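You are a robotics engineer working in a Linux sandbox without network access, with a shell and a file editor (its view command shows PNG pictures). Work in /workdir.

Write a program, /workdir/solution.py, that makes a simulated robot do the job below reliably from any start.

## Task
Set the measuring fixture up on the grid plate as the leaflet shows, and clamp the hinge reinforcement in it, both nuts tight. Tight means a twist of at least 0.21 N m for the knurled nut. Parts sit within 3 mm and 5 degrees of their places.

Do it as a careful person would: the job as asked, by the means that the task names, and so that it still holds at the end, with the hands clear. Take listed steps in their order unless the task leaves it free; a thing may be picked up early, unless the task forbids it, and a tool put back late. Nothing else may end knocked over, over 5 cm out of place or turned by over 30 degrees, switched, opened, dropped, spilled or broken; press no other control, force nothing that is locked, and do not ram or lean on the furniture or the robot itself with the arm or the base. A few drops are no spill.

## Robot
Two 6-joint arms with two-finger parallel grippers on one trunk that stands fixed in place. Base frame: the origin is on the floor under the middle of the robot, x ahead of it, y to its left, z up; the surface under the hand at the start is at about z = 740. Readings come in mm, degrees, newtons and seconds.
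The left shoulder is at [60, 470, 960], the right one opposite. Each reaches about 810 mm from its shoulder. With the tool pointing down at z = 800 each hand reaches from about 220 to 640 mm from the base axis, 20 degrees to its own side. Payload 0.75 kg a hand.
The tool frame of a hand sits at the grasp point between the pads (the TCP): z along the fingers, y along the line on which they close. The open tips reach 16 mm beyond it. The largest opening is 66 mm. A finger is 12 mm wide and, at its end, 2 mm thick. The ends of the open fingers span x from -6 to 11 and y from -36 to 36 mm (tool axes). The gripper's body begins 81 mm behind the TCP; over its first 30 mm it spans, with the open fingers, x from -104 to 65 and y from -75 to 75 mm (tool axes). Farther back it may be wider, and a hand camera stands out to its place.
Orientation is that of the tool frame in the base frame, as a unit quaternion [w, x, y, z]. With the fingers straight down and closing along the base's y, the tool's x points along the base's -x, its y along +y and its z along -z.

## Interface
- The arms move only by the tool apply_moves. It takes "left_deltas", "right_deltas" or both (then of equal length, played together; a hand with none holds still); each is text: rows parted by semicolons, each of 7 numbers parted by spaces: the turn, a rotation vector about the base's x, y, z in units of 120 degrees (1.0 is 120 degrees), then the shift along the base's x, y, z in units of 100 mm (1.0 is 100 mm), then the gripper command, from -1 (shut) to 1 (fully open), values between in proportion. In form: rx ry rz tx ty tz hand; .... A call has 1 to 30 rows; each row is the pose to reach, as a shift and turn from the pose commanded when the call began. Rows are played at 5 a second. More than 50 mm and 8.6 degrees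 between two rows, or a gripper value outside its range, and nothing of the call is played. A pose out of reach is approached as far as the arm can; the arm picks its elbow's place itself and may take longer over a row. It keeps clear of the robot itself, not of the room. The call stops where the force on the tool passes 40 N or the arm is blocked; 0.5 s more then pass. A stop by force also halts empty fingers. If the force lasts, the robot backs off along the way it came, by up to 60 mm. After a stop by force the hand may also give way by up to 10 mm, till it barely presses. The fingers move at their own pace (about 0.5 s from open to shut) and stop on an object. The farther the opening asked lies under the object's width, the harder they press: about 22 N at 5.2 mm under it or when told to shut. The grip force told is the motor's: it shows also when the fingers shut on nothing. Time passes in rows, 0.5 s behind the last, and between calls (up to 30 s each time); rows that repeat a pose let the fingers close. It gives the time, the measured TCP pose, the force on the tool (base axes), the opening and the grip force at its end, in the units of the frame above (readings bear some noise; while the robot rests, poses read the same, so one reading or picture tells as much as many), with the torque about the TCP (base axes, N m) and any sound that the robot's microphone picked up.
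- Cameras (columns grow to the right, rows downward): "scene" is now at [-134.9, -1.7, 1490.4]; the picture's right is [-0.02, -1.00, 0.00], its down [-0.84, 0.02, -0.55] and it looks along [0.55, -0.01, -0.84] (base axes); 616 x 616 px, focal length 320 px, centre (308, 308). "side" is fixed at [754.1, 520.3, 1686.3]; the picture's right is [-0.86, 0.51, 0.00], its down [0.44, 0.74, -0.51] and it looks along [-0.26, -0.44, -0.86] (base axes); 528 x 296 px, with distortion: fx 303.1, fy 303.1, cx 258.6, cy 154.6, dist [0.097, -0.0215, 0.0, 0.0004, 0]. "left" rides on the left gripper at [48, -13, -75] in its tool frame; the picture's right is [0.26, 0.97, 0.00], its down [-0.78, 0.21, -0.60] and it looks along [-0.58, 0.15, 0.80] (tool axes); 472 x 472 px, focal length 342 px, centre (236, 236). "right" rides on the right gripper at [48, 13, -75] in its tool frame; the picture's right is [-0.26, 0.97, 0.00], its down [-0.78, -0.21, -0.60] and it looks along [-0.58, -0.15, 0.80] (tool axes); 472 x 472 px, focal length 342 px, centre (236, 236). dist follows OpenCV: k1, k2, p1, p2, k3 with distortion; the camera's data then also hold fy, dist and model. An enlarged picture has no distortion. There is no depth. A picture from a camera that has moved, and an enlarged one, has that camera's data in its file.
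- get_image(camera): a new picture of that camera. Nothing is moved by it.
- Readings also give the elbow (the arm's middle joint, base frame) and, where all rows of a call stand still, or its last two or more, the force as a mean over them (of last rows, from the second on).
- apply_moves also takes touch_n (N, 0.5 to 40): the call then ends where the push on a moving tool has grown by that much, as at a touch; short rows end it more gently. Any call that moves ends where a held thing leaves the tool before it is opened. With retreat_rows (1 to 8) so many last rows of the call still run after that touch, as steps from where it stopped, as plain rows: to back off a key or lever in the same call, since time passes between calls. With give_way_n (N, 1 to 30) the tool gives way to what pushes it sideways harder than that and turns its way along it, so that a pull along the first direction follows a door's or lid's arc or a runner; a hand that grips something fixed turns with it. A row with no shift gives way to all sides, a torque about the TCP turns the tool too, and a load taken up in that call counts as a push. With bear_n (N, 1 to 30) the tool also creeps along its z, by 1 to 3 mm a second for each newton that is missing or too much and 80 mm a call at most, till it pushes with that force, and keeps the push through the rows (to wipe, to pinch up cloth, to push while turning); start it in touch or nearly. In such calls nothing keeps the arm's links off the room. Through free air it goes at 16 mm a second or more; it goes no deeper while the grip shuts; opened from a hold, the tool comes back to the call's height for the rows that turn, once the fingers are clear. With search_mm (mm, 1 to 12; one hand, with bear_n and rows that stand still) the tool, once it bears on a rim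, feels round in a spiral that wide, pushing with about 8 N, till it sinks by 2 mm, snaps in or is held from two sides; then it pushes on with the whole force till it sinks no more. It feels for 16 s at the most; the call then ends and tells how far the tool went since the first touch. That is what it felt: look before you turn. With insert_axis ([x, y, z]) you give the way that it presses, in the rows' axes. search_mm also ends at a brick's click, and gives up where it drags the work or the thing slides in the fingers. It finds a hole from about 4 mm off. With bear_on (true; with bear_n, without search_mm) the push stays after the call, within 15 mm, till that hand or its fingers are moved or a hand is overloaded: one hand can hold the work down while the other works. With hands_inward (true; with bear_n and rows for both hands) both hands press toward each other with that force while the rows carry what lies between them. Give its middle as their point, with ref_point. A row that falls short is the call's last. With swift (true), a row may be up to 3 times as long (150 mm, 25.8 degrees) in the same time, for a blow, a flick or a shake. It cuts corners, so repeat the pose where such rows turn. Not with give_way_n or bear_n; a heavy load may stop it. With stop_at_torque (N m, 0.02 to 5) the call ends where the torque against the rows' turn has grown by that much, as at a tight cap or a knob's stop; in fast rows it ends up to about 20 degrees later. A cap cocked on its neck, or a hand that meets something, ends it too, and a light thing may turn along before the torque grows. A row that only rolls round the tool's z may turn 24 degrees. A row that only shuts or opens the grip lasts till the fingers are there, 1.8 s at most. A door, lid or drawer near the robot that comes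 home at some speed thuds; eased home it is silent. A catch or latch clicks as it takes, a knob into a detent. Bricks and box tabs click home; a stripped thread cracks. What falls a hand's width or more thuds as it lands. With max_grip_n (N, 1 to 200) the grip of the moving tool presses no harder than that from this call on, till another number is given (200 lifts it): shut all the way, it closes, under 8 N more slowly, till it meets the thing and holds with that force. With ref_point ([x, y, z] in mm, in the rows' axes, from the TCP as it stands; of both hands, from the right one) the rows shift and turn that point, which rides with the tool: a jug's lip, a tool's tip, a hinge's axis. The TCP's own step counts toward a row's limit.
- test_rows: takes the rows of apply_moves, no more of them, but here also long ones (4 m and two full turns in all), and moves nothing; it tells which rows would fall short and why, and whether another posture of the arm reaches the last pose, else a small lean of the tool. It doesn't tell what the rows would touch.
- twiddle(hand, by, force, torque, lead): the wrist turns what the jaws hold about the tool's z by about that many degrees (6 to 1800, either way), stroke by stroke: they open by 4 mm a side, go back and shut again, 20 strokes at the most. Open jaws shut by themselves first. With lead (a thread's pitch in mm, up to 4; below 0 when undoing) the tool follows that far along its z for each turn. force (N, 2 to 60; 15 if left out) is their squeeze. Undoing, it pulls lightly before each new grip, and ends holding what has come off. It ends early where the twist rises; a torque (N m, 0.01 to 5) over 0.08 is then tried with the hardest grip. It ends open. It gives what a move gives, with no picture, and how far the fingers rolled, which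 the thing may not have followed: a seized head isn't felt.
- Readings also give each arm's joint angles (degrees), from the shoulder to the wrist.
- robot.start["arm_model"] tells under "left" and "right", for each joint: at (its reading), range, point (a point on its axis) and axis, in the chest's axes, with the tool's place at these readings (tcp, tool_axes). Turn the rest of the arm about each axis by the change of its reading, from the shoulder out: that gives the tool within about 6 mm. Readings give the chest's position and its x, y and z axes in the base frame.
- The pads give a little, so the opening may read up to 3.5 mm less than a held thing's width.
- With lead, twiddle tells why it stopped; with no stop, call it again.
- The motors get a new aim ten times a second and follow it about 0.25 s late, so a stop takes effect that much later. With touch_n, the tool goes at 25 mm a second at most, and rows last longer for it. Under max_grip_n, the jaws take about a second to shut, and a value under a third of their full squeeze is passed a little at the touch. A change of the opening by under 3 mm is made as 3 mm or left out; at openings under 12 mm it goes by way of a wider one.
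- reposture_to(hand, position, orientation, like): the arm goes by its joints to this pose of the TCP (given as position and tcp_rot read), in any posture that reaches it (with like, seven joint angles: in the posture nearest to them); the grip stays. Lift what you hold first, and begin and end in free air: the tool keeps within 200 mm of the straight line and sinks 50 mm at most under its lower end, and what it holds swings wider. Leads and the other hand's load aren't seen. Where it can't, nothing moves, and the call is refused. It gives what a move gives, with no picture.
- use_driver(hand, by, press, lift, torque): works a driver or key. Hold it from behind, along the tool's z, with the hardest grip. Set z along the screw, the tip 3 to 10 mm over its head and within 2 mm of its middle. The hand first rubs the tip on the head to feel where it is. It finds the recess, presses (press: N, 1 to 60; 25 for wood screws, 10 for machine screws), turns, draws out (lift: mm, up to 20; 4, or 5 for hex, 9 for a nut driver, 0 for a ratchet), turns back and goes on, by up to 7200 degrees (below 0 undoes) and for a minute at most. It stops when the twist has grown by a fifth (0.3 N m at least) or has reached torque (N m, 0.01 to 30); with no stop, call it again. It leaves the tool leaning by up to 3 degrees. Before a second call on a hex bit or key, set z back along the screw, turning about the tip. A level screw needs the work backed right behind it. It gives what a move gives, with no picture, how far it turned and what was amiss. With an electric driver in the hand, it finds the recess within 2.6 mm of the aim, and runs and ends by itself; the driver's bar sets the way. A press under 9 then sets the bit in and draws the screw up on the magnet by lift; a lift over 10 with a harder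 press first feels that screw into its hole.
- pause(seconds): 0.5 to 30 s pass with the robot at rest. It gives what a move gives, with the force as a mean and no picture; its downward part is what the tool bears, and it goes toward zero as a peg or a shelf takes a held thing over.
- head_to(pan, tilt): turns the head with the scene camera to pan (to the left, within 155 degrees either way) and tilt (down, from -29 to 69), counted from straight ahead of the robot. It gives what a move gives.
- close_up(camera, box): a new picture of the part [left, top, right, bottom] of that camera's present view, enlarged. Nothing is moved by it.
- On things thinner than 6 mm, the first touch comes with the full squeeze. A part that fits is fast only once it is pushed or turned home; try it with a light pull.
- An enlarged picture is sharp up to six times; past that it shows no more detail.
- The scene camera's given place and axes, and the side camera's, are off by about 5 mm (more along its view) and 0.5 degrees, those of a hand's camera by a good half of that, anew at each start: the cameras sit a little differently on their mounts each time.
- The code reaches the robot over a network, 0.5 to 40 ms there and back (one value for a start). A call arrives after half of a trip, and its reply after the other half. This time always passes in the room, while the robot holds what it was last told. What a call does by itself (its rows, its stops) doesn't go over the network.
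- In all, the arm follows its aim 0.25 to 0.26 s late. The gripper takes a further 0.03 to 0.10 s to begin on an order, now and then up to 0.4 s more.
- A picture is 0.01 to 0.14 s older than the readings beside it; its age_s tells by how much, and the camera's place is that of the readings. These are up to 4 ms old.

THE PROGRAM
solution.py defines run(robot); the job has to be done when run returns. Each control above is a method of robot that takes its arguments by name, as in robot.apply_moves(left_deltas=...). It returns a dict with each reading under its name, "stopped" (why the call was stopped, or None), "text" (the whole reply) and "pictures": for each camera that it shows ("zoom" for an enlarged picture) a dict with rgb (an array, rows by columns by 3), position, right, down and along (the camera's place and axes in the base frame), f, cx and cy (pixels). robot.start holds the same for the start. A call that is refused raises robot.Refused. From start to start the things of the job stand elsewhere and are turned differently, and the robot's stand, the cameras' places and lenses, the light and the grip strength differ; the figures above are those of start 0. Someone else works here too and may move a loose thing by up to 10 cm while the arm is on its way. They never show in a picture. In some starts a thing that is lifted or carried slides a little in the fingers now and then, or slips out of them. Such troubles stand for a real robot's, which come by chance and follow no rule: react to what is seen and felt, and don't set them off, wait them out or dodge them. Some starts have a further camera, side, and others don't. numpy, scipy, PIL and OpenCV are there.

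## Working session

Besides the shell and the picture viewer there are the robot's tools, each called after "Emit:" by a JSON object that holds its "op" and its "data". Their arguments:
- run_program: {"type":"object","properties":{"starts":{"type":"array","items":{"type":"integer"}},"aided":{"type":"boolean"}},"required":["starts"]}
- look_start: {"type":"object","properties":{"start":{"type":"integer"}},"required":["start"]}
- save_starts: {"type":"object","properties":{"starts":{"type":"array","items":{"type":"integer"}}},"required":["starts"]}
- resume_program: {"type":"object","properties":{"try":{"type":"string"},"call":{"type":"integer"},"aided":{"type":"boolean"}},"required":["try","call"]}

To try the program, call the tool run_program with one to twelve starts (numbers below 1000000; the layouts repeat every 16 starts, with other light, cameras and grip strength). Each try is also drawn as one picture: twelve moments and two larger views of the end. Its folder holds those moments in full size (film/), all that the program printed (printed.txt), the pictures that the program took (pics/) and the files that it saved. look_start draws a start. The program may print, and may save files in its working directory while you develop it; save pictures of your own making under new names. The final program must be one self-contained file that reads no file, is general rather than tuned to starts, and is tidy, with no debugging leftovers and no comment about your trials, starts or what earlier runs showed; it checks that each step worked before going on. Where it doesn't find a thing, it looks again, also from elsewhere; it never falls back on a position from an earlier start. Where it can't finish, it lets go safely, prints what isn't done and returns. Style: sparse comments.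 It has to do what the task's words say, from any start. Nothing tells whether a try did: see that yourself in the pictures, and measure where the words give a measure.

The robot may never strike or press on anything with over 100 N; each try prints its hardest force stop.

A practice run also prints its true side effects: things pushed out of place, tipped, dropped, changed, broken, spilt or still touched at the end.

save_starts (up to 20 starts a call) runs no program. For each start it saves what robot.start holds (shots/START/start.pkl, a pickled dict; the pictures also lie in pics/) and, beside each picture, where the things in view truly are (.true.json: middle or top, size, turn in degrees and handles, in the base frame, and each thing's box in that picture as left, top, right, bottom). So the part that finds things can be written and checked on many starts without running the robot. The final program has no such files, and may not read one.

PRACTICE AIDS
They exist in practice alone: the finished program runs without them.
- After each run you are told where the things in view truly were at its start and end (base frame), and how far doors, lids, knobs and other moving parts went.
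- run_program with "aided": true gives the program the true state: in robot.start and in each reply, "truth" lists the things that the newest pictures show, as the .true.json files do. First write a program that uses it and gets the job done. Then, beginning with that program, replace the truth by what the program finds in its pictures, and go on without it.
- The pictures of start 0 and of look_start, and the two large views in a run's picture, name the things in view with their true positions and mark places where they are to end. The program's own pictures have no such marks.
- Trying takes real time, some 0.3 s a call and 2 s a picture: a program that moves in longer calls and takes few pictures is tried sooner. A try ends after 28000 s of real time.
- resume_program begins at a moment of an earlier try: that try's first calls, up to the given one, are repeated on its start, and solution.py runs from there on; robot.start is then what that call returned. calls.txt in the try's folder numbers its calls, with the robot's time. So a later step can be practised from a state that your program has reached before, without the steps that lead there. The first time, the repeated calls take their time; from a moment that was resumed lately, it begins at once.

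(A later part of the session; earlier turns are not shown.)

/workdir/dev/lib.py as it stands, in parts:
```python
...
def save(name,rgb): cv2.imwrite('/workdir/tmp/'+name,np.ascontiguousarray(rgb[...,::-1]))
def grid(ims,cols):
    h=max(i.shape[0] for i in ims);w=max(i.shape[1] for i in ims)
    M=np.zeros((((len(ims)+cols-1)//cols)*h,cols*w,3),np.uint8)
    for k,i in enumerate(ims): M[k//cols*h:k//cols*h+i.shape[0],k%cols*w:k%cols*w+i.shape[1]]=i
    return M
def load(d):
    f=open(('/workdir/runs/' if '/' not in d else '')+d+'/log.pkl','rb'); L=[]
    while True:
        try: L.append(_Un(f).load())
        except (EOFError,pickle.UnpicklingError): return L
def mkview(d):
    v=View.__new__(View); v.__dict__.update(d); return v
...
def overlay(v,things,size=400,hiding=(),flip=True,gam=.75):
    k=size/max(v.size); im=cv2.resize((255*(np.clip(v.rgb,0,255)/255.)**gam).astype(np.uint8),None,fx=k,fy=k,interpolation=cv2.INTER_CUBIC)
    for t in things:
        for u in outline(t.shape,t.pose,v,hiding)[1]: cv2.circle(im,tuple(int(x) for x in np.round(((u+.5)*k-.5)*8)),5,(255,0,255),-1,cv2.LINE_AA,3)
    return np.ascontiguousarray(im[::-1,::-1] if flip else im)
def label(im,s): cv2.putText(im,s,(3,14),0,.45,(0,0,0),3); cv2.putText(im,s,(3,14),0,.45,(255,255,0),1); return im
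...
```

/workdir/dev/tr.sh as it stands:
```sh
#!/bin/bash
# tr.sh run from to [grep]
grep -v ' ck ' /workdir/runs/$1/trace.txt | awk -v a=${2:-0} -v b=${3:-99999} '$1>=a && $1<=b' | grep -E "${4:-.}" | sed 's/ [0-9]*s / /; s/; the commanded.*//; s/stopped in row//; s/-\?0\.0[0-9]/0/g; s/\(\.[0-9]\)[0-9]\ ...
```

```bash
cd /workdir && for s in 47 53; do echo "== $s"; dev/tr.sh 043_start$s 0 9999 "TROUBLE|STOP|gone|searched|adapted|adrift|hidden|drawn|SOUND|=====|found" | grep -v "torque grew" | cut -c1-130 | head -48; done
```

```text
== 47
59 found 17 0 ()
62 ===== gold column 0.9 ((right 30)) 0
92 ===== gold column 0.3 ((right 20)) 0
130 ===== blue column 5.6 ((left 35) (right 10)) 0
167 ===== blue column 0.1 ((right 10)) 0
207 ===== blue column 6.0 ((left 35) (right 10)) 0
239 ===== blue column 0.1 ((right 10)) 0
269 ===== rest pad 6.5 ((left 45)) 0
307 ===== rest pad 10.1 ((left 35) (right 20)) 0
371 ===== rest pad 1.4 ((right 20)) 0
408 ===== locating pin 2.0 ((right 30)) 0
445 ===== locating pin 0.6 ((right 0)) 0
482 ===== black spacer 2.7 ((right 40)) 0
526 ===== white spacer 0.6 ((right 15)) 0
562 ===== hinge reinforcement 1.0 ((right 20)) 0
576 drawn [-16.0 0.4 0] 8.5 [25.9 -2.3 -9.5]
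592 TROUBLE the hinge reinforcement is not where it was
607 gone black spacer [602 -60.0 781]
607 gone rest pad [552 -210 810]
607 gone blue column [552 -210 778]
607 gone rest pad [552 -59.7 790]
607 gone gold column [552 -59.7 768]
607 gone locating pin [502 -210 816]
607 gone locating pin [502 -59.5 796]
607 found 0 0 ()
610 searched False hinge reinforcement [515 -246 775] 0.2 0.1
613 searched False hinge reinforcement [440 168 777] 0.3 0
616 searched False hinge reinforcement [524 -242 775] 0.4 0.4
616 ===== hinge reinforcement 5.0 ((right 5)) 0
618 TROUBLE the hinge reinforcement is not where it was
633 gone black spacer [602 -60.0 781]
633 gone rest pad [552 -210 810]
633 gone blue column [552 -210 778]
633 gone rest pad [552 -59.7 790]
633 gone gold column [552 -59.7 768]
633 gone locating pin [502 -210 816]
633 gone locating pin [502 -59.5 796]
633 found 0 0 ()
636 searched False hinge reinforcement [515 -247 775] 0.3 0.1
639 searched False hinge reinforcement [522 -242 775] 0.4 0.4
639 ===== hinge reinforcement 5.2 ((right 5)) 0
641 TROUBLE the hinge reinforcement is not where it was
656 gone black spacer [602 -60.0 781]
656 gone rest pad [552 -210 810]
656 gone blue column [552 -210 778]
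656 gone rest pad [552 -59.7 790]
656 gone gold column [552 -59.7 768]
656 gone locating pin [502 -210 816]
== 53
58 found 17 0 ()
61 ===== gold column 1.8 ((left 35)) 0
91 ===== gold column 0.8 ((left 20)) 0
122 ===== blue column 7.4 ((left 40) (right 25)) 0
150 ===== blue column 0.4 ((right 25)) 0
195 ===== blue column 4.4 ((left 50)) 0
226 ===== rest pad 2.4 ((left 35)) 0
261 ===== rest pad 7.2 ((left 20) (right 20)) 0
297 ===== rest pad 1.7 ((right 20)) 0
331 TROUBLE the rest pad is not where it was
346 found 0 0 ()
366 searched False rest pad [610 -49.9 768] 0.6 0.3
367 searched True rest pad [611 -41.7 769] 0.3 0.2
387 TROUBLE no rest pad was found
399 found 0 0 ()
419 searched False rest pad [611 -42.4 769] 0.3 0.1
420 searched True rest pad [610 -38.9 769] 0.3 0.1
440 TROUBLE no rest pad was found
452 found 0 0 ()
472 searched False rest pad [611 -42.7 768] 0.4 0.2
473 searched True rest pad [611 -40.5 769] 0.4 0.2
493 TROUBLE no rest pad was found
505 found 0 0 ()
525 searched False rest pad [611 -41.8 769] 0.3 0.2
526 searched True rest pad [609 -37.6 769] 0.4 0.1
546 TROUBLE no rest pad was found
558 found 0 0 ()
578 searched False rest pad [611 -41.3 769] 0.4 0.1
579 searched True rest pad [608 -42.5 769] 0.4 0.2
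599 TROUBLE no rest pad was found
```

```bash
cd /workdir && dev/tr.sh 043_start47 408 480 | grep -v settle; echo; dev/tr.sh 043_start47 562 593 | grep -v settle; echo; dev/tr.sh 043_start53 297 332 | grep -v settle; cat dev/views.py
```

```text
408 ===== locating pin 2.0 ((right 30)) 0
410 look [0.2 0.2 0] 0.3 0.8
413 look [-0.3 0 -0.1] 0.3 0.7
417 grasp [0.4 -0.3 11.9] 16.4 32.1
420 in hand 0.8 [-0.4 0 -0.4] [0 0 0]
420 span (8.02)
422 in hand 0.7 [0 0 0] [0 0.1 0]
428 enter [0 0 0] [-1.1 0.2 -4.7] 0.2 0.1
429 in hand 0.8 [0 0 0] [0 -0.2 0]
432 home [-0.8 0 -0.8] 0.3 0.4 [3.3 2.9 5.5]
433 in hand 0.8 [0 0 0] [0 0 0]
433 centre 0 [0.8 0.2 0.8] [0 0.5 0]
434 centre 0 [0.7 0.2 1.0] [0 0.5 0]
435 centre 0 [0.2 0.4 1.0] [0 0.5 0]
436 centre 0 [0.2 0.3 1.1] [0 0.5 0]
438 in hand 0.8 [0 0 0] [0 0 0]
438 centre 1 [0.3 0.3 1.1] [0.2 0.4 0]
441 look [0.3 0 0] -0.2 0.7
445 ===== locating pin 0.6 ((right 0)) 0
447 look [0.2 0 0.2] 0.2 0.7
450 look [-0.2 0 -0.2] 0 0.7
455 grasp [2.8 -0.4 8.2] 16.6 31.8
458 in hand 0.8 [0 0 -0.6] [-0.3 0 0]
458 span (10)
460 in hand 0.7 [0 0 0] [-0.1 0 0]
466 enter [0 0 0] [0.2 -0.6 -4.3] 0.1 0.2
467 in hand 0.7 [0 0 0] [0 0 0]
469 home [0.3 -0.8 0.3] 0.1 0.3 [5.8 3.1 6.1]
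470 in hand 0.7 [0 0 0] [0 0 0]
470 centre 0 [0.2 0.6 -0.3] [0 -0.2 0]
471 centre 0 [0.8 0.8 0.2] [0 -0.2 0]
472 centre 0 [-0.5 -0.4 0.9] [0 -0.2 0]
473 centre 0 [-0.5 -0.5 0.8] [0 -0.2 0]
475 in hand 0.7 [0 0 0] [0 0 0]
475 centre 1 [0 -0.3 0.8] [0.4 -0.2 0]
478 look [0.6 0.1 0.3] 0.4 0.8

562 ===== hinge reinforcement 1.0 ((right 20)) 0
564 look [0.3 0.1 0.2] 0 0.6
567 look [0 0.2 0] 0 0.6
575 grasp [0 -6.7 7.0] 43.6 32.0
576 drawn [-16.0 0.4 0] 8.5 [25.9 -2.3 -9.5]
578 in hand 0.6 [0.7 -0.1 1.1] [0.6 -0.8 0.2]
578 span (15.33)
581 in hand 0.6 [0 0 0] [0 0 0]
586 enter [0 0 0] [-0.6 -0.2 -4.7] 0.2 0
587 in hand 0.6 [0 0 0] [0 0 0]
589 home [-0.8 0.2 -0.3] 0.2 0 [4.9 3.5 2.4]
592 look [2.0 -1.4 1.0] -0.7 0.2
592 TROUBLE the hinge reinforcement is not where it was

297 ===== rest pad 1.7 ((right 20)) 0
299 look [0 0.3 -0.5] -0.5 0.8
302 look [0 0.2 -0.4] 0.1 0.9
307 grasp [7.9 0 17.7] 16.3 32.6
310 in hand 0.8 [0.4 0 -0.9] [0 -0.2 0]
310 span (5.98)
312 in hand 0.8 [0 0 0.1] [0 0 0]
318 enter [0 0 0] [0.2 -0.3 -4.0] 0.2 0.4
319 in hand 0.9 [0.2 0 -0.5] [0 0.8 0]
322 home [-0.5 -1.1 0.2] 0.7 1.3 [5.7 3.3 5.9]
323 in hand 0.9 [0 0 0] [0 0 0]
323 centre 0 [0.9 0.8 -0.2] [0.2 -0.3 0]
324 centre 0 [1.4 1.1 2.3] [0.2 -0.3 0]
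325 centre 0 [-0.3 -1.5 1.6] [0.2 -0.3 0]
326 centre 0 [-0.4 -1.3 2.0] [0.2 -0.3 0]
328 in hand 0.9 [-0.1 0 0.2] [0 -0.2 0]
328 centre 1 [0 0.2 2.4] [0.4 0.3 0]
331 look [-4.0 -2.8 0] 0.4 0.1
331 TROUBLE the rest pad is not where it was
"""views.py run:n,n,... ... : traced views with overlays -> tmp/a.png"""
from lib import *
ims=[]; size=int(os.environ.get('S',300))
for a in sys.argv[1:]:
    run,ns=a.split(':'); V=[l for l in load(run) if l[0]=='view']
    for n in ns.split(','):
        for l in V:
            if l[1].split()[0]==n:
                d=dict(l[2]); d['rgb']=cv2.imdecode(d.pop('jpg'),1); v=mkview(d)
                ims.append(label(overlay(v,[Thing(SH[s],p) for s,p in l[3]],size,flip=v.pose.R[2,1]>0),run[:3]+'_'+run[9:]+' '+' '.join(l[1].split()[::2][:2])))
save('a.png',grid(ims,min(len(ims),int(os.environ.get('C',4)))))
```

```bash
cd /workdir/dev && S=380 C=4 python3 views.py 043_start47:587,592,616 043_start53:319,328,331,366,419 && echo ok
```

```text
ok
```

View /workdir/tmp/a.png

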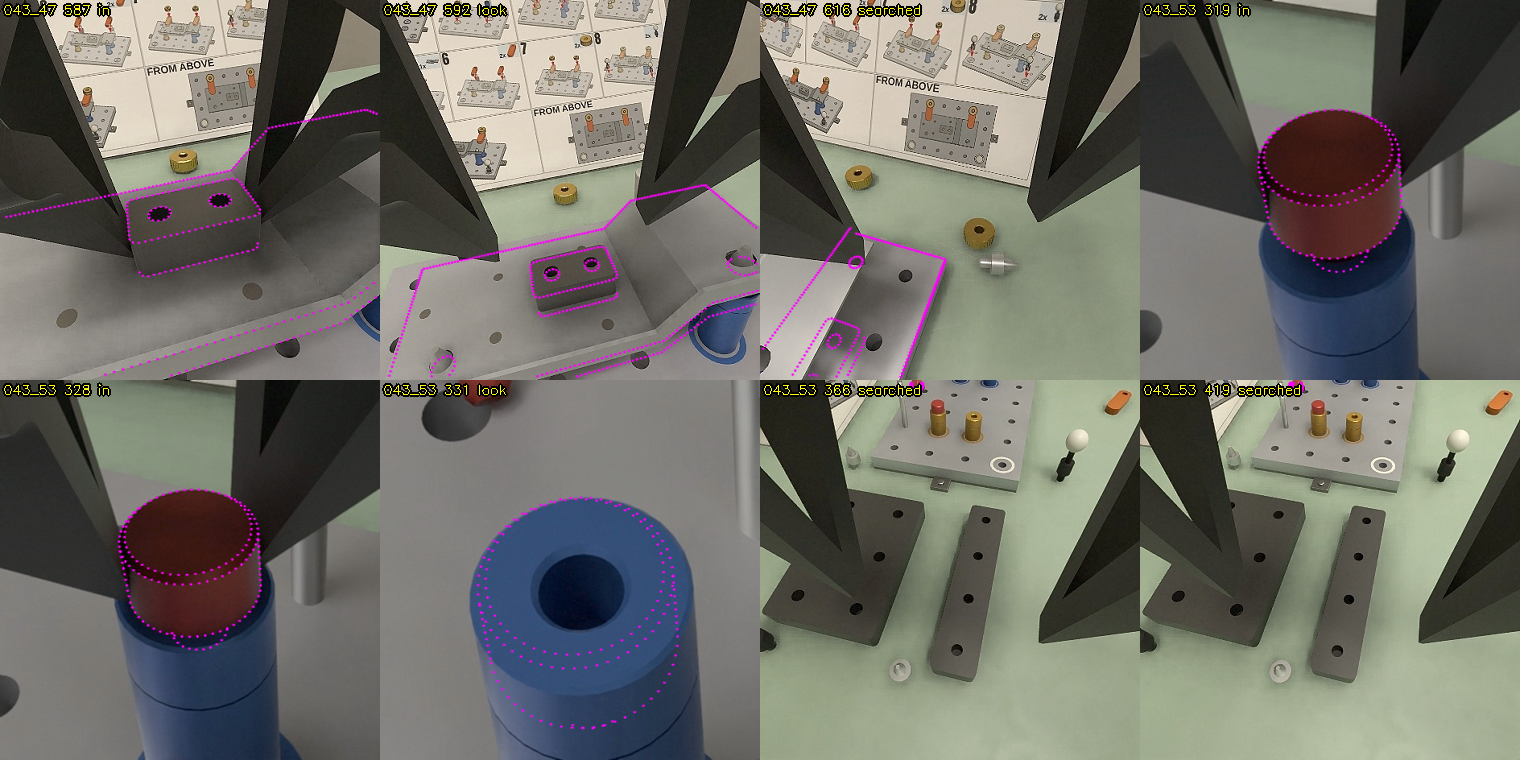

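```bash
cd /workdir/dev && cat lib.py | head -60; ls ../runs/043_start47/pics | head -30 | tr '\n' ' '; cat q1.py; python3 q1.py 043_start47 583 593 right
```

```text
import glob,os,pickle,sys
_here=os.path.dirname(os.path.abspath(__file__))
exec(compile(''.join(open(f).read() for f in sorted(glob.glob(_here+'/../src/*.py'))),'all_src','exec'))
np.set_printoptions(precision=2, suppress=True, linewidth=200)
def save(name,rgb): cv2.imwrite('/workdir/tmp/'+name,np.ascontiguousarray(rgb[...,::-1]))
def grid(ims,cols):
    h=max(i.shape[0] for i in ims);w=max(i.shape[1] for i in ims)
    M=np.zeros((((len(ims)+cols-1)//cols)*h,cols*w,3),np.uint8)
    for k,i in enumerate(ims): M[k//cols*h:k//cols*h+i.shape[0],k%cols*w:k%cols*w+i.shape[1]]=i
    return M
def load(d):
    f=open(('/workdir/runs/' if '/' not in d else '')+d+'/log.pkl','rb'); L=[]
    while True:
        try: L.append(_Un(f).load())
        except (EOFError,pickle.UnpicklingError): return L
def mkview(d):
    v=View.__new__(View); v.__dict__.update(d); return v
class _Un(pickle.Unpickler):
    def persistent_load(s,i): return Pose(i[1],np.array(i[2]))
def rect(v,o,ex,ey,w,h,s=8,step=5,gam=.7):
    xs=np.arange(w[0]*s,w[1]*s)/s; ys=np.arange(h[1]*s,h[0]*s,-1)/s
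    P=o+xs[None,:,None]*ex+ys[:,None,None]*ey
    im=sample(v.rgb,v.project(P)); im=(255*(im/255.)**gam).astype(np.uint8).copy()
    for x in range(int(np.ceil(w[0]/step))*step,int(w[1]),step):
        c=int((x-w[0])*s); im[::4,c]=(255,255,0); cv2.putText(im,str(x),(c+1,im.shape[0]-3),0,.33,(255,0,0),1)
    for y in range(int(np.ceil(h[0]/step))*step,int(h[1]),step):
        r=min(int((h[1]-y)*s),im.shape[0]-1); im[r,::4]=(255,255,0); cv2.putText(im,str(y),(0,r-2),0,.33,(255,0,0),1)
    return im
def side(v,X,w,h,s=8,step=5):
    d=np.r_[X[:2]-v.pose.p[:2],0]; d/=norm(d); return rect(v,np.r_[X[:2],0],np.cross(d,UP),UP,w,h,s,step)
def top(v,X,zz,w,h,s=8,yaw=0,step=5): return rect(v,np.r_[X[:2],zz],rz(yaw)@[0,-1,0],rz(yaw)@[1,0,0],w,h,s,step)
def survey_data(d):
    """calibration, scene views by name, hand views of parts, truth"""
    d=glob.glob('/workdir/runs/00[67]_start%s'%d)[0]
    vals,pp,pR,sp,sR=pickle.load(open('/workdir/tmp/cal9.pkl','rb'))[d]
    cal=Calibration(Pose(pp,pR)); cal.values=vals; S={}; H=[]; T=None
    for l in load(d):
        if l[0]!='view': continue
        v=mkview(l[2])
        if isinstance(l[1],str):
            v.pose=Pose(sp,sR); S.setdefault(l[1],[]).append(v); T=T or l[3]
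        else:
            v.pose=cal.tool(l[1][1],l[1][2])*cal.mount(l[1][1]); v.info=l[1]; v.tool=cal.tool(l[1][1],l[1][2]); H.append(v)
    return cal,S,H,T
LAY=[0,1,2,4,7,9,10,11,12,13,14,15]
KIND={'gold':GOLD,'blue':BLUE,'pad':PAD,'pin':PIN,'sphere':SPHERE,'black':BLACK_SPACER,'white':WHITE_SPACER,'nut':NUT,'finger':FINGER,'hinge':HINGE}
def kind(name): return [v for k,v in KIND.items() if k in name][0]
def overlay(v,things,size=400,hiding=(),flip=True,gam=.75):
    k=size/max(v.size); im=cv2.resize((255*(np.clip(v.rgb,0,255)/255.)**gam).astype(np.uint8),None,fx=k,fy=k,interpolation=cv2.INTER_CUBIC)
    for t in things:
        for u in outline(t.shape,t.pose,v,hiding)[1]: cv2.circle(im,tuple(int(x) for x in np.round(((u+.5)*k-.5)*8)),5,(255,0,255),-1,cv2.LINE_AA,3)
    return np.ascontiguousarray(im[::-1,::-1] if flip else im)
def label(im,s): cv2.putText(im,s,(3,14),0,.45,(0,0,0),3); cv2.putText(im,s,(3,14),0,.45,(255,255,0),1); return im
SH={s.name:s for s in [*PARTS,*RACKS,PLATE,STUD,LEAFLET]}
class FakeArm(Arm):
    def __init__(s,rig,hand): s.rig,s.hand=rig,hand; p=Pose([250,520*SIDE[hand],1020],tool_axes(15*SIDE[hand],0)); s.q=ik(hand,p.p,p.R); s.gap=66; s.setbacks=[]
class FakeRig:
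    def __init__(s,plate): s.calibration=Calibration(plate); s.arms={h:FakeArm(s,h) for h in SIDE}
def layout(L):
    things=[Thing(SH[n],Pose(p,R),placed=pl) for n,p,R,pl in pickle.load(open('/workdir/tmp/layouts.pkl','rb'))[L]]
000_left.json 000_left.png 000_right.json 000_right.png 000_scene.json 000_scene.png 000_side.json 000_side.png 005_scene.json 005_scene.png 006_zoom.json 006_zoom.png 007_zoom.json 007_zoom.png 008_zoom.json 008_zoom.png 011_left.json 011_left.png 013_left.json 013_left.png 016_left.json 016_left.png 018_left.json 018_left.png 020_left.json 020_left.png 023_left.json 023_left.png 025_left.json 025_left.png """q1.py run from to hand: calls with joints and force"""
from lib import *
run,a,b,hand=sys.argv[1],int(sys.argv[2]),int(sys.argv[3]),sys.argv[4]
cal=ck(run).cell.rig.calibration
for l in load(run):
    if l[0] in('apply_moves','reposture_to') and a<=l[3]<=b:
        q=read_joints(l[2],hand); rows=l[1].get(hand+'_deltas','').split(';'); last=np.array(rows[-1].split(),float) if rows[0] else np.zeros(7)
        print(l[3],len(rows),'cmd',np.round(last[3:6]*100,1),'q',np.round(q,1),'p',np.round(cal.tool(hand,q).p,1),'F',np.round(l[2][hand+'_wrist_force']),'STOP' if l[2]['stopped'] else '')
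583 5 cmd [ -2.8  -2.4 -13.6] q [ 39.3  41.7  70.4 -10.8  51.9  47.3] p [ 524.6 -129.2  841.4] F [3. 3. 2.] 
584 2 cmd [ 0.   0.  -4.5] q [ 39.3  42.1  70.4 -10.8  51.4  47.3] p [ 525.  -128.5  837.5] F [5. 3. 3.] 
585 2 cmd [ 0.   0.  -4.5] q [ 39.4  42.5  70.7 -10.9  50.7  47.4] p [ 524.4 -128.7  832.4] F [4. 4. 3.] 
586 1 cmd [ 0.   0.  -1.1] q [ 39.3  42.6  70.8 -10.9  50.7  47.3] p [ 524.4 -128.9  831.2] F [2. 1. 3.] 
588 1 cmd [ 0.   0.  -2.9] q [ 39.4  42.7  71.  -11.   50.2  47.5] p [ 524.4 -128.6  829.2] F [4. 5. 3.] 
589 2 cmd [ 0.   0.  -4.5] q [ 39.4  43.2  71.2 -11.1  49.6  47.7] p [ 524.2 -128.5  824.1] F [5. 4. 2.] 
590 2 cmd [0. 0. 0.] q [ 39.4  43.2  71.2 -11.3  49.5  47.7] p [ 524.5 -128.6  824.2] F [-6. -6.  1.] 
591 6 cmd [-22.1  -1.2  75. ] q [ 40.8  35.2  73.9 -11.1  54.7  47.6] p [ 505.  -129.9  883.2] F [17. 14. -2.] 
593 2 cmd [0. 0. 0.] q [ 40.8  35.   74.2 -11.   54.8  47.6] p [ 503.3 -130.5  882.9] F [18. 16. -0.] 
```

```bash
cd /workdir/dev && cat > w1.py <<'EOF'
from lib import *
# w1.py run n ... : raw traced views, enlarged, no overlay
ims=[]
for a in sys.argv[1:]:
    run,ns=a.split(':'); V=[l for l in load(run) if l[0]=='view']
    for n in ns.split(','):
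        for l in V:
            if l[1].split()[0]==n:
                d=dict(l[2]); d['rgb']=cv2.imdecode(d.pop('jpg'),1); v=mkview(d)
                ims.append(label(overlay(v,[],int(os.environ.get('S',700)),flip=v.pose.R[2,1]>0),run+' '+n)); break
save('a.png',grid(ims,min(len(ims),int(os.environ.get('C',2)))))
EOF
python3 w1.py 043_start47:587,592; sed -n '/def release/,/free_level = 0/p' ../src/i_work.py | head -3; python3 - <<'EOF'
from lib import *
for l in load('043_start47'):
    if l[0] in('apply_moves',) and 589<=l[3]<=591: print(l[3], l[2]['t'], l[2]['right_finger_gap'], l[1]['right_deltas'][-140:], [x for x in l[2]['text'].splitlines() if 'ound' in x or 'hear' in x])
EOF
```

```text
    def release(self, stop):
        """Lets go and withdraws."""
        self.part.pose, self.part.depth, self.part.vouched = stop.seat, stop.depth + stop.drop, False
589 731.7 43.6 0.000000 0.000000 0.000000 0.000000 0.000000 -0.022500 -1.000000; 0.000000 0.000000 0.000000 0.000000 0.000000 -0.045000 -1.000000 []
590 732.9 55.6 0.000000 0.000000 0.000000 0.000000 0.000000 0.000000 0.696970; 0.000000 0.000000 0.000000 0.000000 0.000000 0.000000 0.696970 []
591 734.7 55.6 696970; 0.008441 -0.007727 0.004864 -0.183237 -0.008348 0.658694 0.696970; 0.008454 -0.007406 0.005324 -0.220813 -0.012298 0.749541 0.696970 []
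```

View /workdir/tmp/a.png

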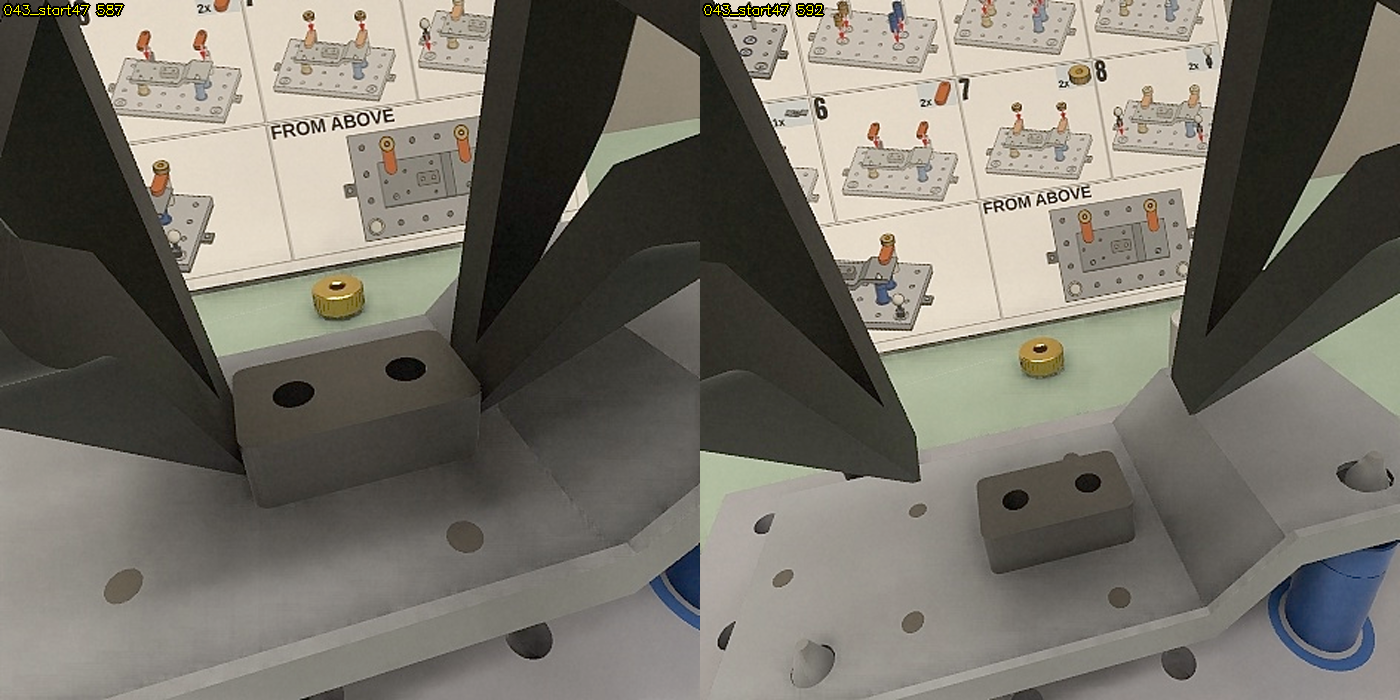

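```bash
cd /workdir && dev/tr.sh 043_start47 593 9999 "TROUBLE|inspect|look|grasp|=====|in hand|enter" | head -30; cat src/e_fit.py
```

```text
595 inspect hinge reinforcement [-10.6 -4.5 6.9] -1.9 0.1
616 ===== hinge reinforcement 5.0 ((right 5)) 0
618 look [-15.0 -7.8 0] 1.2 0
618 TROUBLE the hinge reinforcement is not where it was
621 inspect hinge reinforcement [-8.0 -2.4 3.3] -2.6 0.1
639 ===== hinge reinforcement 5.2 ((right 5)) 0
641 look [-7.0 33.1 0.3] -92.1 0.1
641 TROUBLE the hinge reinforcement is not where it was
644 inspect hinge reinforcement [-7.6 -2.5 2.7] -2.5 0.1
662 ===== hinge reinforcement 5.2 ((right 5)) 0
664 look [-14.2 -7.9 0] 0.2 0
664 TROUBLE the hinge reinforcement is not where it was
667 inspect hinge reinforcement [-7.8 -2.6 3.0] -2.4 0.1
716 TROUBLE no hinge reinforcement was found
735 ===== hinge reinforcement 4.7 ((right 5)) 0
737 look [-14.5 -8.5 -0.5] 0.2 0
737 TROUBLE the hinge reinforcement is not where it was
740 inspect hinge reinforcement [-7.6 -2.8 3.5] -2.5 0.1
758 ===== hinge reinforcement 5.1 ((right 5)) 0
760 look [16.6 -9.4 0] 170.6 0.1
760 TROUBLE the hinge reinforcement is not where it was
763 inspect hinge reinforcement [-7.6 -2.5 2.9] -2.4 0.1
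813 TROUBLE no hinge reinforcement was found
831 ===== hinge reinforcement 4.3 ((right 5)) 0
833 look [-14.0 -7.6 -0.2] -1.3 0
833 TROUBLE the hinge reinforcement is not where it was
836 inspect hinge reinforcement [-8.0 -2.4 3.4] -2.7 0.1
887 TROUBLE no hinge reinforcement was found
937 TROUBLE no hinge reinforcement was found


# ---------------------------------------------------------------- fitting shapes to pictures

def chip(view, centre, radius, scale):
    """The part of a view around a point, at no more than scale pixels a mm."""
    has = view.f / max(view.pose.local(centre)[2], 20)
    middle = view.project(centre)
    low = np.clip(middle - 1.25 * radius * has, 0, view.size - 16).astype(int)
    high = np.clip(middle + 1.25 * radius * has, low + 16, view.size).astype(int)
    small = copy.copy(view)
    small.rgb = view.rgb[low[1]:high[1], low[0]:high[0]].astype(np.float32)
    factor = min(1.0, scale / has)
    if factor < 1:
        small.rgb = cv2.resize(small.rgb, None, fx=factor, fy=factor, interpolation=cv2.INTER_AREA)
    small.f, small.centre = view.f * factor, (view.centre - low + 0.5) * factor - 0.5
    small.size, small.scale = np.array(small.rgb.shape[1::-1]), has * factor
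    smooth = cv2.GaussianBlur(small.rgb, (0, 0), 0.8)
    small.slopes = [cv2.Sobel(smooth, cv2.CV_32F, 1 - k, k, scale=0.125) for k in (0, 1)]
    gx, gy = small.slopes
    xx, yy, xy = (gx * gx).sum(2), (gy * gy).sum(2), (gx * gy).sum(2)
    small.noise = 2.2 * np.sqrt(np.percentile(xx + yy, 40)) + 0.3
    small.field = np.dstack([xx - yy, 2 * xy]) / (xx + yy + small.noise ** 2)[..., None]
    return small


def hidden(points, eye, things):
    out = np.zeros(len(points), bool)
    for thing in things:
        out |= thing.shape.blocks(thing.pose.local(points), thing.pose.local(eye), 0.0 if thing.placed else 0.7)
    return out


def outline(shape, pose, view, hiding=()):
    """The edge points that show, their pixels and normals there, and the trust in each."""
    eye = pose.local(view.pose.p)
    points, tangents, trust = (np.concatenate(part) for part in zip(*shape.edges(eye)))
    facing = ~shape.blocks(points, eye)
    points, tangents = pose(points[facing]), tangents[facing] @ pose.R.T
    uv = view.project(points)
    shows = view.inside(uv, 3) & ~hidden(points, view.pose.p, hiding)
    run = unit(view.project(points + 0.1 * tangents) - uv)
    return points[shows], uv[shows], (run[:, ::-1] * [1, -1])[shows], trust[facing][shows]


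def doubled(normals):
    return np.column_stack([normals[:, 0] ** 2 - normals[:, 1] ** 2, 2 * normals[:, 0] * normals[:, 1]])


def slide(shape, pose, view, reach, hiding=(), level=True):
    """Shifts a pose by up to reach mm to where its outline best meets the edges: (score, pose)."""
    _, uv, normals, trust = outline(shape, pose, view, hiding)
    if len(uv) < 20:
        return 0.0, pose
    r = int(reach * view.scale) + 1
    low = uv.min(0).astype(int) - 1
    width, height = uv.max(0).astype(int) - low + 3
    template = np.zeros((height, width, 2), np.float32)
    np.add.at(template, tuple((np.round(uv).astype(int) - low).T[::-1]), doubled(normals) * trust[:, None] / trust.sum())
    field = np.pad(view.field, ((r, r), (r, r), (0, 0)))[low[1]:low[1] + height + 2 * r, low[0]:low[0] + width + 2 * r]
    _, score, _, shift = cv2.minMaxLoc(cv2.matchTemplate(np.ascontiguousarray(field), template, cv2.TM_CCORR))
    middle = pose(shape.middle)
    pixel = view.project(middle) + shift - r
    to = view.on_level(pixel, middle[2]) if level else view.pose.p + view.rays(pixel) * view.pose.local(middle)[2]
    return score, pose.shifted(to - middle)


def nearest_edges(view, uv, normals, reach):
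    """How far along each normal the nearest good edge lies (pixels), and how good it is."""
    steps = np.arange(-reach - 1, reach + 1.01, 0.5)
    places = uv[:, None] + normals[:, None] * steps[:, None]
    gx, gy = (sample(slope, places) for slope in view.slopes)
    across = norm(gx * normals[:, None, :1] + gy * normals[:, None, 1:])
    clear = across ** 2 / ((gx ** 2 + gy ** 2).sum(2) + view.noise ** 2)
    peak = (across[:, 1:-1] >= across[:, :-2]) & (across[:, 1:-1] >= across[:, 2:])
    merit = peak * (clear ** 3 * across ** 0.3 * np.exp(-(steps / reach) ** 2))[:, 1:-1]
    rows, k = np.arange(len(uv)), merit.argmax(1) + 1
    a, b, c = (across[rows, k + d] for d in (-1, 0, 1))
    offsets = steps[k] + 0.25 * np.clip((c - a) / np.maximum(2 * b - a - c, 1e-6), -1, 1)
    return offsets, np.clip(2.5 * clear[rows, k] - 1, 0, 1) * (merit.max(1) > 0)


def refine(shape, pose, views, spread, hiding=(), prior=None, axes=np.eye(3), pivot=None):
    """Fits a pose to the views' edges; spread is the prior's doubt along and about the axes.

    Returns the pose, the share of the outline that meets an edge, and the fit's covariance."""
    prior, spread = prior or pose, np.array(spread, float)
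    pivot = shape.middle if pivot is None else pivot
    for reach in (2.0, 1.4, 1.0, 0.7, 0.5, 0.5):
        x = np.r_[(pose(pivot) - prior(pivot)) @ axes, turn_of(pose.R @ prior.R.T) @ axes]
        H, g, met = np.diag(spread ** -2), -x / spread ** 2, []
        for view in views:
            points, uv, normals, trust = outline(shape, pose, view, hiding)
            if len(uv) < 12:
                continue
            offsets, good = nearest_edges(view, uv, normals, max(1.5, round(reach * view.scale)))
            local = view.pose.local(points)
            push = np.column_stack([normals, -(normals * local[:, :2]).sum(1) / local[:, 2]])
            push = (push * view.f / local[:, 2:]) @ view.pose.R.T
            J = np.hstack([push @ axes, np.radians(np.cross(points - pose(pivot), push)) @ axes])
            doubt = 0.35 + 0.05 * view.scale
            soft = max(doubt, 0.5 * (reach - 0.4) * view.scale)
            weights = trust * good / (2 * doubt * (1 + (offsets / soft) ** 2)) ** 2
            H, g = H + J.T @ (weights[:, None] * J), g + J.T @ (weights * offsets)
            met.append([trust @ (good * np.exp(-(offsets / (2.2 * doubt)) ** 2)), trust.sum()])
        if not met:
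            return pose, 0.0, np.diag(spread ** 2)
        step = np.linalg.solve(H, g)
        pose = pose.turned(turn(axes @ step[3:]), pose(pivot)).shifted(axes @ step[:3])
    return pose, np.divide(*np.sum(met, axis=0)), np.linalg.inv(H)
```

```bash
cd /workdir && cat src/f_find.py
```

```text
# ---------------------------------------------------------------- finding things

# Log colour against the plate's grey (red over green, blue over green, brightness), and its scatter.
TONES = {"gold": ((0.2, -0.85, -0.75), (0.08, 0.2, 0.4)), "brass": ((0.2, -0.87, -0.75), (0.08, 0.2, 0.45)),
         "red": ((0.88, -0.2, -0.95), (0.22, 0.1, 0.42)), "blue": ((-0.43, 0.37, -0.85), (0.13, 0.16, 0.4)),
         "orange": ((0.62, -0.9, -0.58), (0.15, 0.3, 0.33)), "black": ((-0.07, -0.14, -1.62), (0.09, 0.11, 0.35)),
         "white": ((0, -0.09, 0), (0.035, 0.06, 0.26)), "grey": ((-0.04, -0.06, -0.28), (0.06, 0.08, 0.25)),
         "dark": ((0, -0.04, -0.7), (0.04, 0.06, 0.22))}
TELLING = {GOLD: ["gold"], BLUE: ["blue"], PAD: ["red"], PIN: ["grey"], BLACK_SPACER: ["black"], WHITE_SPACER: ["white"],
           HINGE: ["dark", "grey"], FINGER: ["orange"], NUT: ["brass"], SPHERE: ["black", "white"]}
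CLOSELY = (5, 5, 1, 0.5, 0.5, 5)
SEEN = 0.3


def tones(rgb):
    logs = np.log(np.asarray(rgb, np.float32) + 6)
    return np.stack([logs[..., 0] - logs[..., 1], logs[..., 2] - logs[..., 1], logs.mean(-1)], -1)


def plate_tone(view, plate):
    uv = view.project(plate(GRID[:3, 1:].reshape(-1, 3) + [25, 25, 0]))
    return np.median(tones(sample(view.rgb, uv[None]))[0][view.inside(uv)], axis=0)


def table_tone(view, plate):
    """The table's colour against the plate's."""
    uv = view.project(plate(box(np.arange(-130, 140, 20), (-195, -185, -175, 175, 185, 195), (-20,))))
    return np.median(tones(sample(view.rgb, uv[None]))[0][view.inside(uv)], axis=0) - plate_tone(view, plate)


def likeness(tone, colour, shade=0.0):
    """From 0 to 1; a tone may be darker by shade at no cost."""
    mean, scatter = TONES[colour]
    miss = tone - mean
    miss[..., 2] += np.clip(-miss[..., 2], 0, shade)
    return 1 / (1 + (norm(miss / scatter) / 2.4) ** 8)


def colour_match(shape, pose, view, hiding=()):
    """How well the view has the shape's colours where this pose puts them, from 0 to 1."""
    points = pose(shape.patches)
    uv = view.project(points)
    shows = (~shape.blocks(shape.skin, pose.local(view.pose.p)) & view.inside(uv)
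             & ~hidden(points, view.pose.p, hiding))
    tone = tones(sample(view.rgb, uv[None]))[0] - view.grey
    picks = [(colour, shows & (shape.colours == colour)) for colour in TELLING.get(shape, shape.colours[:1])]
    return min([np.percentile(likeness(tone[pick], colour, view.shade), 40)
                for colour, pick in picks if pick.sum() > 3] or [0])


def bores_show(shape, pose, view, hiding=()):
    """1 if the bores that face the camera stand out from the faces around them, down to 0.5."""
    marks = [1.0]
    for mouth, out in shape.bores:
        if unit(pose.local(view.pose.p) - mouth) @ out > 0.3 and not hidden(pose([mouth + out]), view.pose.p, hiding)[0]:
            inner, outer = (tones(sample(view.rgb, view.project(pose(circle(r, mouth)))[None]))[0] for r in (2.5, 7.5))
            marks.append(np.clip(np.percentile(norm(inner - np.median(outer, axis=0)), 70) / 0.4, 0, 1))
    return 0.5 + 0.5 * min(marks)


def resting(shape, R, xy, level):
    """The pose with these axes in which the shape rests on a level, its middle over xy."""
    return Pose([*(np.asarray(xy)[:2] - (R @ shape.middle)[:2]), level - (shape.corners @ R[2]).min()], R)


def lying(shape):
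    return ry(85.6 if shape is SPHERE else 90)


def stances(shape):
    """The ways in which a part can rest on a flat top."""
    if shape is HINGE:
        return [rz(yaw) for yaw in range(0, 360, 6)]
    if shape is FINGER:
        return [rz(yaw) @ R for yaw in range(0, 360, 10) for R in (np.eye(3), rx(90))]
    ends = [np.eye(3)] + [rx(180)] * (shape in (GOLD, BLUE, PAD, NUT))
    ends += [rz(yaw) @ ry(59.5) for yaw in range(0, 360, 15) if shape in (PAD, PIN)]
    return ends + [rz(yaw) @ lying(shape) for yaw in range(0, 180 if shape in REVERSIBLE else 360, 12)]


def leanings(shape):
    """The ways in which a part can lie with one end propped up."""
    tips = ([rx(pitch) for pitch in (-10, -5, 5, 10)] + [ry(-12), ry(12)] if shape is HINGE else
            [ry(pitch) for pitch in (-24, -12, 12, 24)] if shape is FINGER else
            [ry(90 + pitch) for pitch in (-50, -36, -24, -12, 12, 24, 36, 50)])
    return [rz(yaw) @ tip for yaw in range(0, 360, 6 if shape is HINGE else 12) for tip in tips]


def cocked(shape, seat):
    """The ways in which a peg can hang in the mouth of its hole."""
    return [seat.raised(PEGS[shape]) * Pose(R=rz(yaw) @ ry(12)) * Pose(-4 * UP) for yaw in range(0, 360, 45) if shape in PEGS]


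def leans(pose):
    return min(abs(pose.lean - rest) for rest in (0, 90, 180)) > 4.9


def level_under(point, things):
    """The height of the plate, rack or table under a point."""
    bases = [thing for thing in things if len(thing.shape.holes) and thing.distance(np.r_[point[:2], TABLE + 16]) < 0]
    return max([TABLE] + [thing.pose.p[2] + thing.shape.height for thing in bases])


def paint(mask, view, thing, grow, value):
    for solid in thing.shape.solids:
        points = thing.pose(solid.corners)
        if view.pose.local(points)[:, 2].min() > 5:
            hull = cv2.convexHull(view.project(points).round().astype(np.int32))
            cv2.fillConvexPoly(mask, hull, value)
            cv2.polylines(mask, [hull], True, value, max(1, int(2 * grow)))


def seeds(view, shapes, known):
    """Pixels at which something of a shape's colour stands out that no known thing accounts for."""
    scale = view.f / max(norm(view.on_level(view.size / 2, TABLE) - view.pose.p), 100)
    factor = min(1.0, 0.7 / scale)
    small = copy.copy(view)
    small.rgb = cv2.resize(view.rgb, None, fx=factor, fy=factor, interpolation=cv2.INTER_AREA)
    small.f, small.centre, scale = view.f * factor, (view.centre + 0.5) * factor - 0.5, scale * factor
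    tone = cv2.GaussianBlur(tones(small.rgb), (0, 0), 0.7)
    floor = small.on_level(np.dstack(np.meshgrid(np.arange(tone.shape[1]), np.arange(tone.shape[0]))), TABLE)
    free = ((floor[..., 0] > 205) & (floor[..., 0] < 930) & (abs(floor[..., 1]) < 740)).astype(np.uint8)
    tops = np.zeros_like(free)
    for thing in known:
        paint(free, small, thing, 2.5 * scale, 0)
    for thing in known:
        if len(thing.shape.holes):
            corners = thing.shape.solids[0].corners
            rim = thing.pose(corners[corners[:, 2] == thing.shape.height] * [0.96, 0.97, 1])
            cv2.fillConvexPoly(tops, cv2.convexHull(small.project(rim).round().astype(np.int32)), 1)
            for hole in thing.pose(thing.shape.holes):
                cv2.fillConvexPoly(tops, small.project(circle(7, hole)).round().astype(np.int32), 0)
    for thing in known:
        if not len(thing.shape.holes):
            paint(tops, small, thing, 2.5 * scale, 0)
    ground = tones(cv2.medianBlur(small.rgb, int(45 * scale) | 1))
    unlike = norm((tone - view.grey - view.table) / [0.04, 0.05, 0.5])
    bare = cv2.erode((unlike < 1).astype(np.uint8), np.ones((7, 7)))
    table = np.zeros_like(free)
    if bare.any():
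        cv2.fillConvexPoly(table, cv2.convexHull(cv2.findNonZero(bare)), 1)
    odd = np.clip(unlike - 1, 0, 1) * free * table + np.clip(norm((tone - ground) / [0.06, 0.08, 0.07]) - 1, 0, 1) * tops
    for shape in shapes:
        blobs = cv2.GaussianBlur((odd * likeness(tone - view.grey, TELLING[shape][0])).astype(np.float32), (0, 0), 6 * scale)
        peaks = (blobs == cv2.dilate(blobs, np.ones((int(24 * scale) | 1,) * 2))) & (blobs > 0.2)
        for row, col in np.argwhere(peaks):
            yield shape, (np.array([col, row]) + 0.5) / factor - 0.5, blobs[row, col]


def upright_like(pose, shape, like):
    """The same pose of a turned part, spun about its own axis to be nearest to another."""
    if not isinstance(shape, Turned):
        return pose
    return Pose(pose.p, between(like.R[:, 2], pose.R[:, 2]) @ like.R)


def apart(shape, a, b):
    """The distance and the angle between two poses of a part."""
    return norm(a(shape.middle) - b(shape.middle)), norm(turn_of(upright_like(a, shape, b).R @ b.R.T))


def agree(shape, a, b):
    distance, angle = apart(shape, a, b)
    return distance < 2.5 and angle < 3.2


def judge(shape, pose, view, known, spread=(5, 5, 0.3, 0.2, 0.2, 5)):
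    """Sharpens a pose in a view, and rates it by edges and colour."""
    if isinstance(shape, Turned) and 45 < pose.lean < 135:
        spread = (*spread[:5], 8)
    if leans(pose):
        spread = (5, 5, 2, 4, 4, 6)
    elif shape is SPHERE and in_hole(shape, pose):
        spread = (*spread[:3], 1.5, 1.5, 5)
    part = chip(view, pose(shape.middle), shape.size + 6, 2.5 if shape.size > 60 else 5)
    near = [thing for thing in known if norm(thing.middle - pose(shape.middle)) < thing.shape.size + shape.size + 150]
    pose, score, _ = refine(shape, pose, [part], spread, near)
    score *= max(colour_match(shape, pose, part, near), view.glare) * bores_show(shape, pose, part, near)
    return Thing(shape, pose, score, depth=PEGS[shape] if in_hole(shape, pose) else 0)


def find_near(thing, view, known, reach):
    """The thing as a close view shows it, within reach of where it was."""
    pose = slide(thing.shape, thing.pose, chip(view, thing.middle, thing.shape.size + reach, 1.6), reach, known)[1]
    return judge(thing.shape, judge(thing.shape, pose, view, known).pose, view, known, CLOSELY)


def key_point(shape):
    return shape.skin[shape.colours == TELLING[shape][0]].mean(0)


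def explain(shape, pixel, view, known, propped=False):
    """The best pose of a shape whose key point shows at about this pixel; if need be, propped up on something."""
    key = key_point(shape)
    centre = view.on_level(pixel, PLATE_TOP)
    near = [thing for thing in known if thing.distance(centre) < shape.size + 70]
    part, found = chip(view, centre, 1.3 * shape.size + 25, 1.0 if shape is HINGE else 1.6), []
    levels = {TABLE, level_under(view.on_level(pixel, PLATE_TOP + 12), near)}
    for level, R in itertools.product(levels, leanings(shape) if propped else stances(shape)):
        pose = resting(shape, R, centre, level)
        pose = pose.shifted(view.on_level(pixel, pose(key)[2]) - pose(key))
        score, pose = slide(shape, pose, part, 10 + 0.15 * shape.size, near)
        foot = pose(shape.corners[(shape.corners @ R[2]).argmin()] if propped else shape.middle)
        if abs(level_under(foot, near) - level) < 1:
            found.append((score, pose))
    for hole in np.vstack([thing.pose(thing.shape.holes) for thing in known]) if shape in PEGS and not propped else ():
        pose = Pose(hole - UP * PEGS[shape])
        if norm(view.on_level(pixel, pose(key)[2]) - pose(key)) < 20:
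            score, pose = slide(shape, pose, part, 2, near)
            found.append((score + 0.1, pose))

    def possible(thing):
        solid = [other for other in near if not (len(other.shape.holes) and in_hole(shape, thing.pose))]
        upper = thing.pose(shape.skin)[thing.pose(shape.skin)[:, 2] > thing.middle[2] - 4]
        return (not any(overlaps(thing, other, 5) for other in solid)
                and (not propped or any(other.distance(upper).min() < 8 for other in near)))

    found = [(score * bores_show(shape, pose, part) * (1 if pose.lean < 5 else 0.85), pose) for score, pose in found]
    best = [(score, pose) for score, pose in sorted(found, key=lambda item: -item[0])[:12] if possible(Thing(shape, pose))][:4]
    if shape is HINGE:
        best = [max((slide(shape, pose.nudged([0, 0, 0, 0, 0, yaw]), part, 5, near) for yaw in range(-4, 5)),
                    key=lambda item: item[0]) for _, pose in best[:2]]
    rated = [judge(shape, pose, view, known) for score, pose in best if score > 0.7 * best[0][0] > 0.12]
    return max(rated, key=lambda thing: thing.score - 0.08 * (thing.pose.lean > 5), default=Thing(shape, Pose(), 0.0))


def in_hole(shape, pose):
    return shape in PEGS and pose.lean < 8 and abs(pose.p[2] + PEGS[shape] - PLATE_TOP - 1) < 3


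def overlaps(a, b, depth=2.5):
    return (norm(a.middle - b.middle) < a.shape.size + b.shape.size
            and min(a.distance(b.pose(b.shape.skin)).min(), b.distance(a.pose(a.shape.skin)).min()) < -depth)


def discover(views, wanted, known, least=0.33, propped=False):
    """Finds the wanted shapes (a list with repeats) among the known things."""
    wanted, found, rated = list(wanted), [], []
    starts = [(*seed, view) for view in views for seed in seeds(view, set(wanted), known)]
    for shape, pixel, _, view in sorted(starts, key=lambda start: (-start[0].size, -start[2])):
        point, sure = view.on_level(pixel, TABLE), [thing for thing, _ in rated if thing.score > 0.55]
        margins = {v: min(*v.project(point), *(v.size - v.project(point))) / v.f for v in views}
        if (margins[view] > 0.5 * max(margins.values()) and not hidden(point[None], view.pose.p, sure)[0]
                and sum(thing.shape is shape and thing.score > 0.62 for thing in sure) < wanted.count(shape)):
            rated.append((explain(shape, pixel, view, known, propped), view))
    while rated:
        thing, view = rated.pop(int(np.argmax([thing.score * thing.shape.size ** 0.1 for thing, _ in rated])))
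        if thing.score < least or thing.shape not in wanted or any(overlaps(thing, other) for other in found):
            continue
        thing.score = min(thing.score, judge(thing.shape, thing.pose, view, known + found).score + 0.1)
        if thing.score >= least and share_shown(thing, view, known + found) > 0.3:
            found.append(thing)
            wanted.remove(thing.shape)
    return found


def share_shown(thing, view, hiding):
    """The share of a thing's outline that lies in the view and that nothing hides."""
    whole = thing.shape.edges(thing.pose.local(view.pose.p))
    points = np.vstack([part[0] for part in whole])
    points = thing.pose(points[~thing.shape.blocks(points, thing.pose.local(view.pose.p))])
    return np.mean(view.inside(view.project(points), 3) & ~hidden(points, view.pose.p, hiding))


def locate(shape, near, view, reach, yaws):
    """Finds a big thing that stands within reach of a pose."""
    part = chip(view, near(shape.middle), shape.size + reach, 1.0)
    tried = [slide(shape, near * Pose(R=rz(yaw)), part, reach) for yaw in yaws]
    pose = max(tried, key=lambda item: item[0])[1]
    pose, score, _ = refine(shape, pose, [part], (10, 10, 0.3, 0.1, 0.1, 3))
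    return Thing(shape, pose, score)
```

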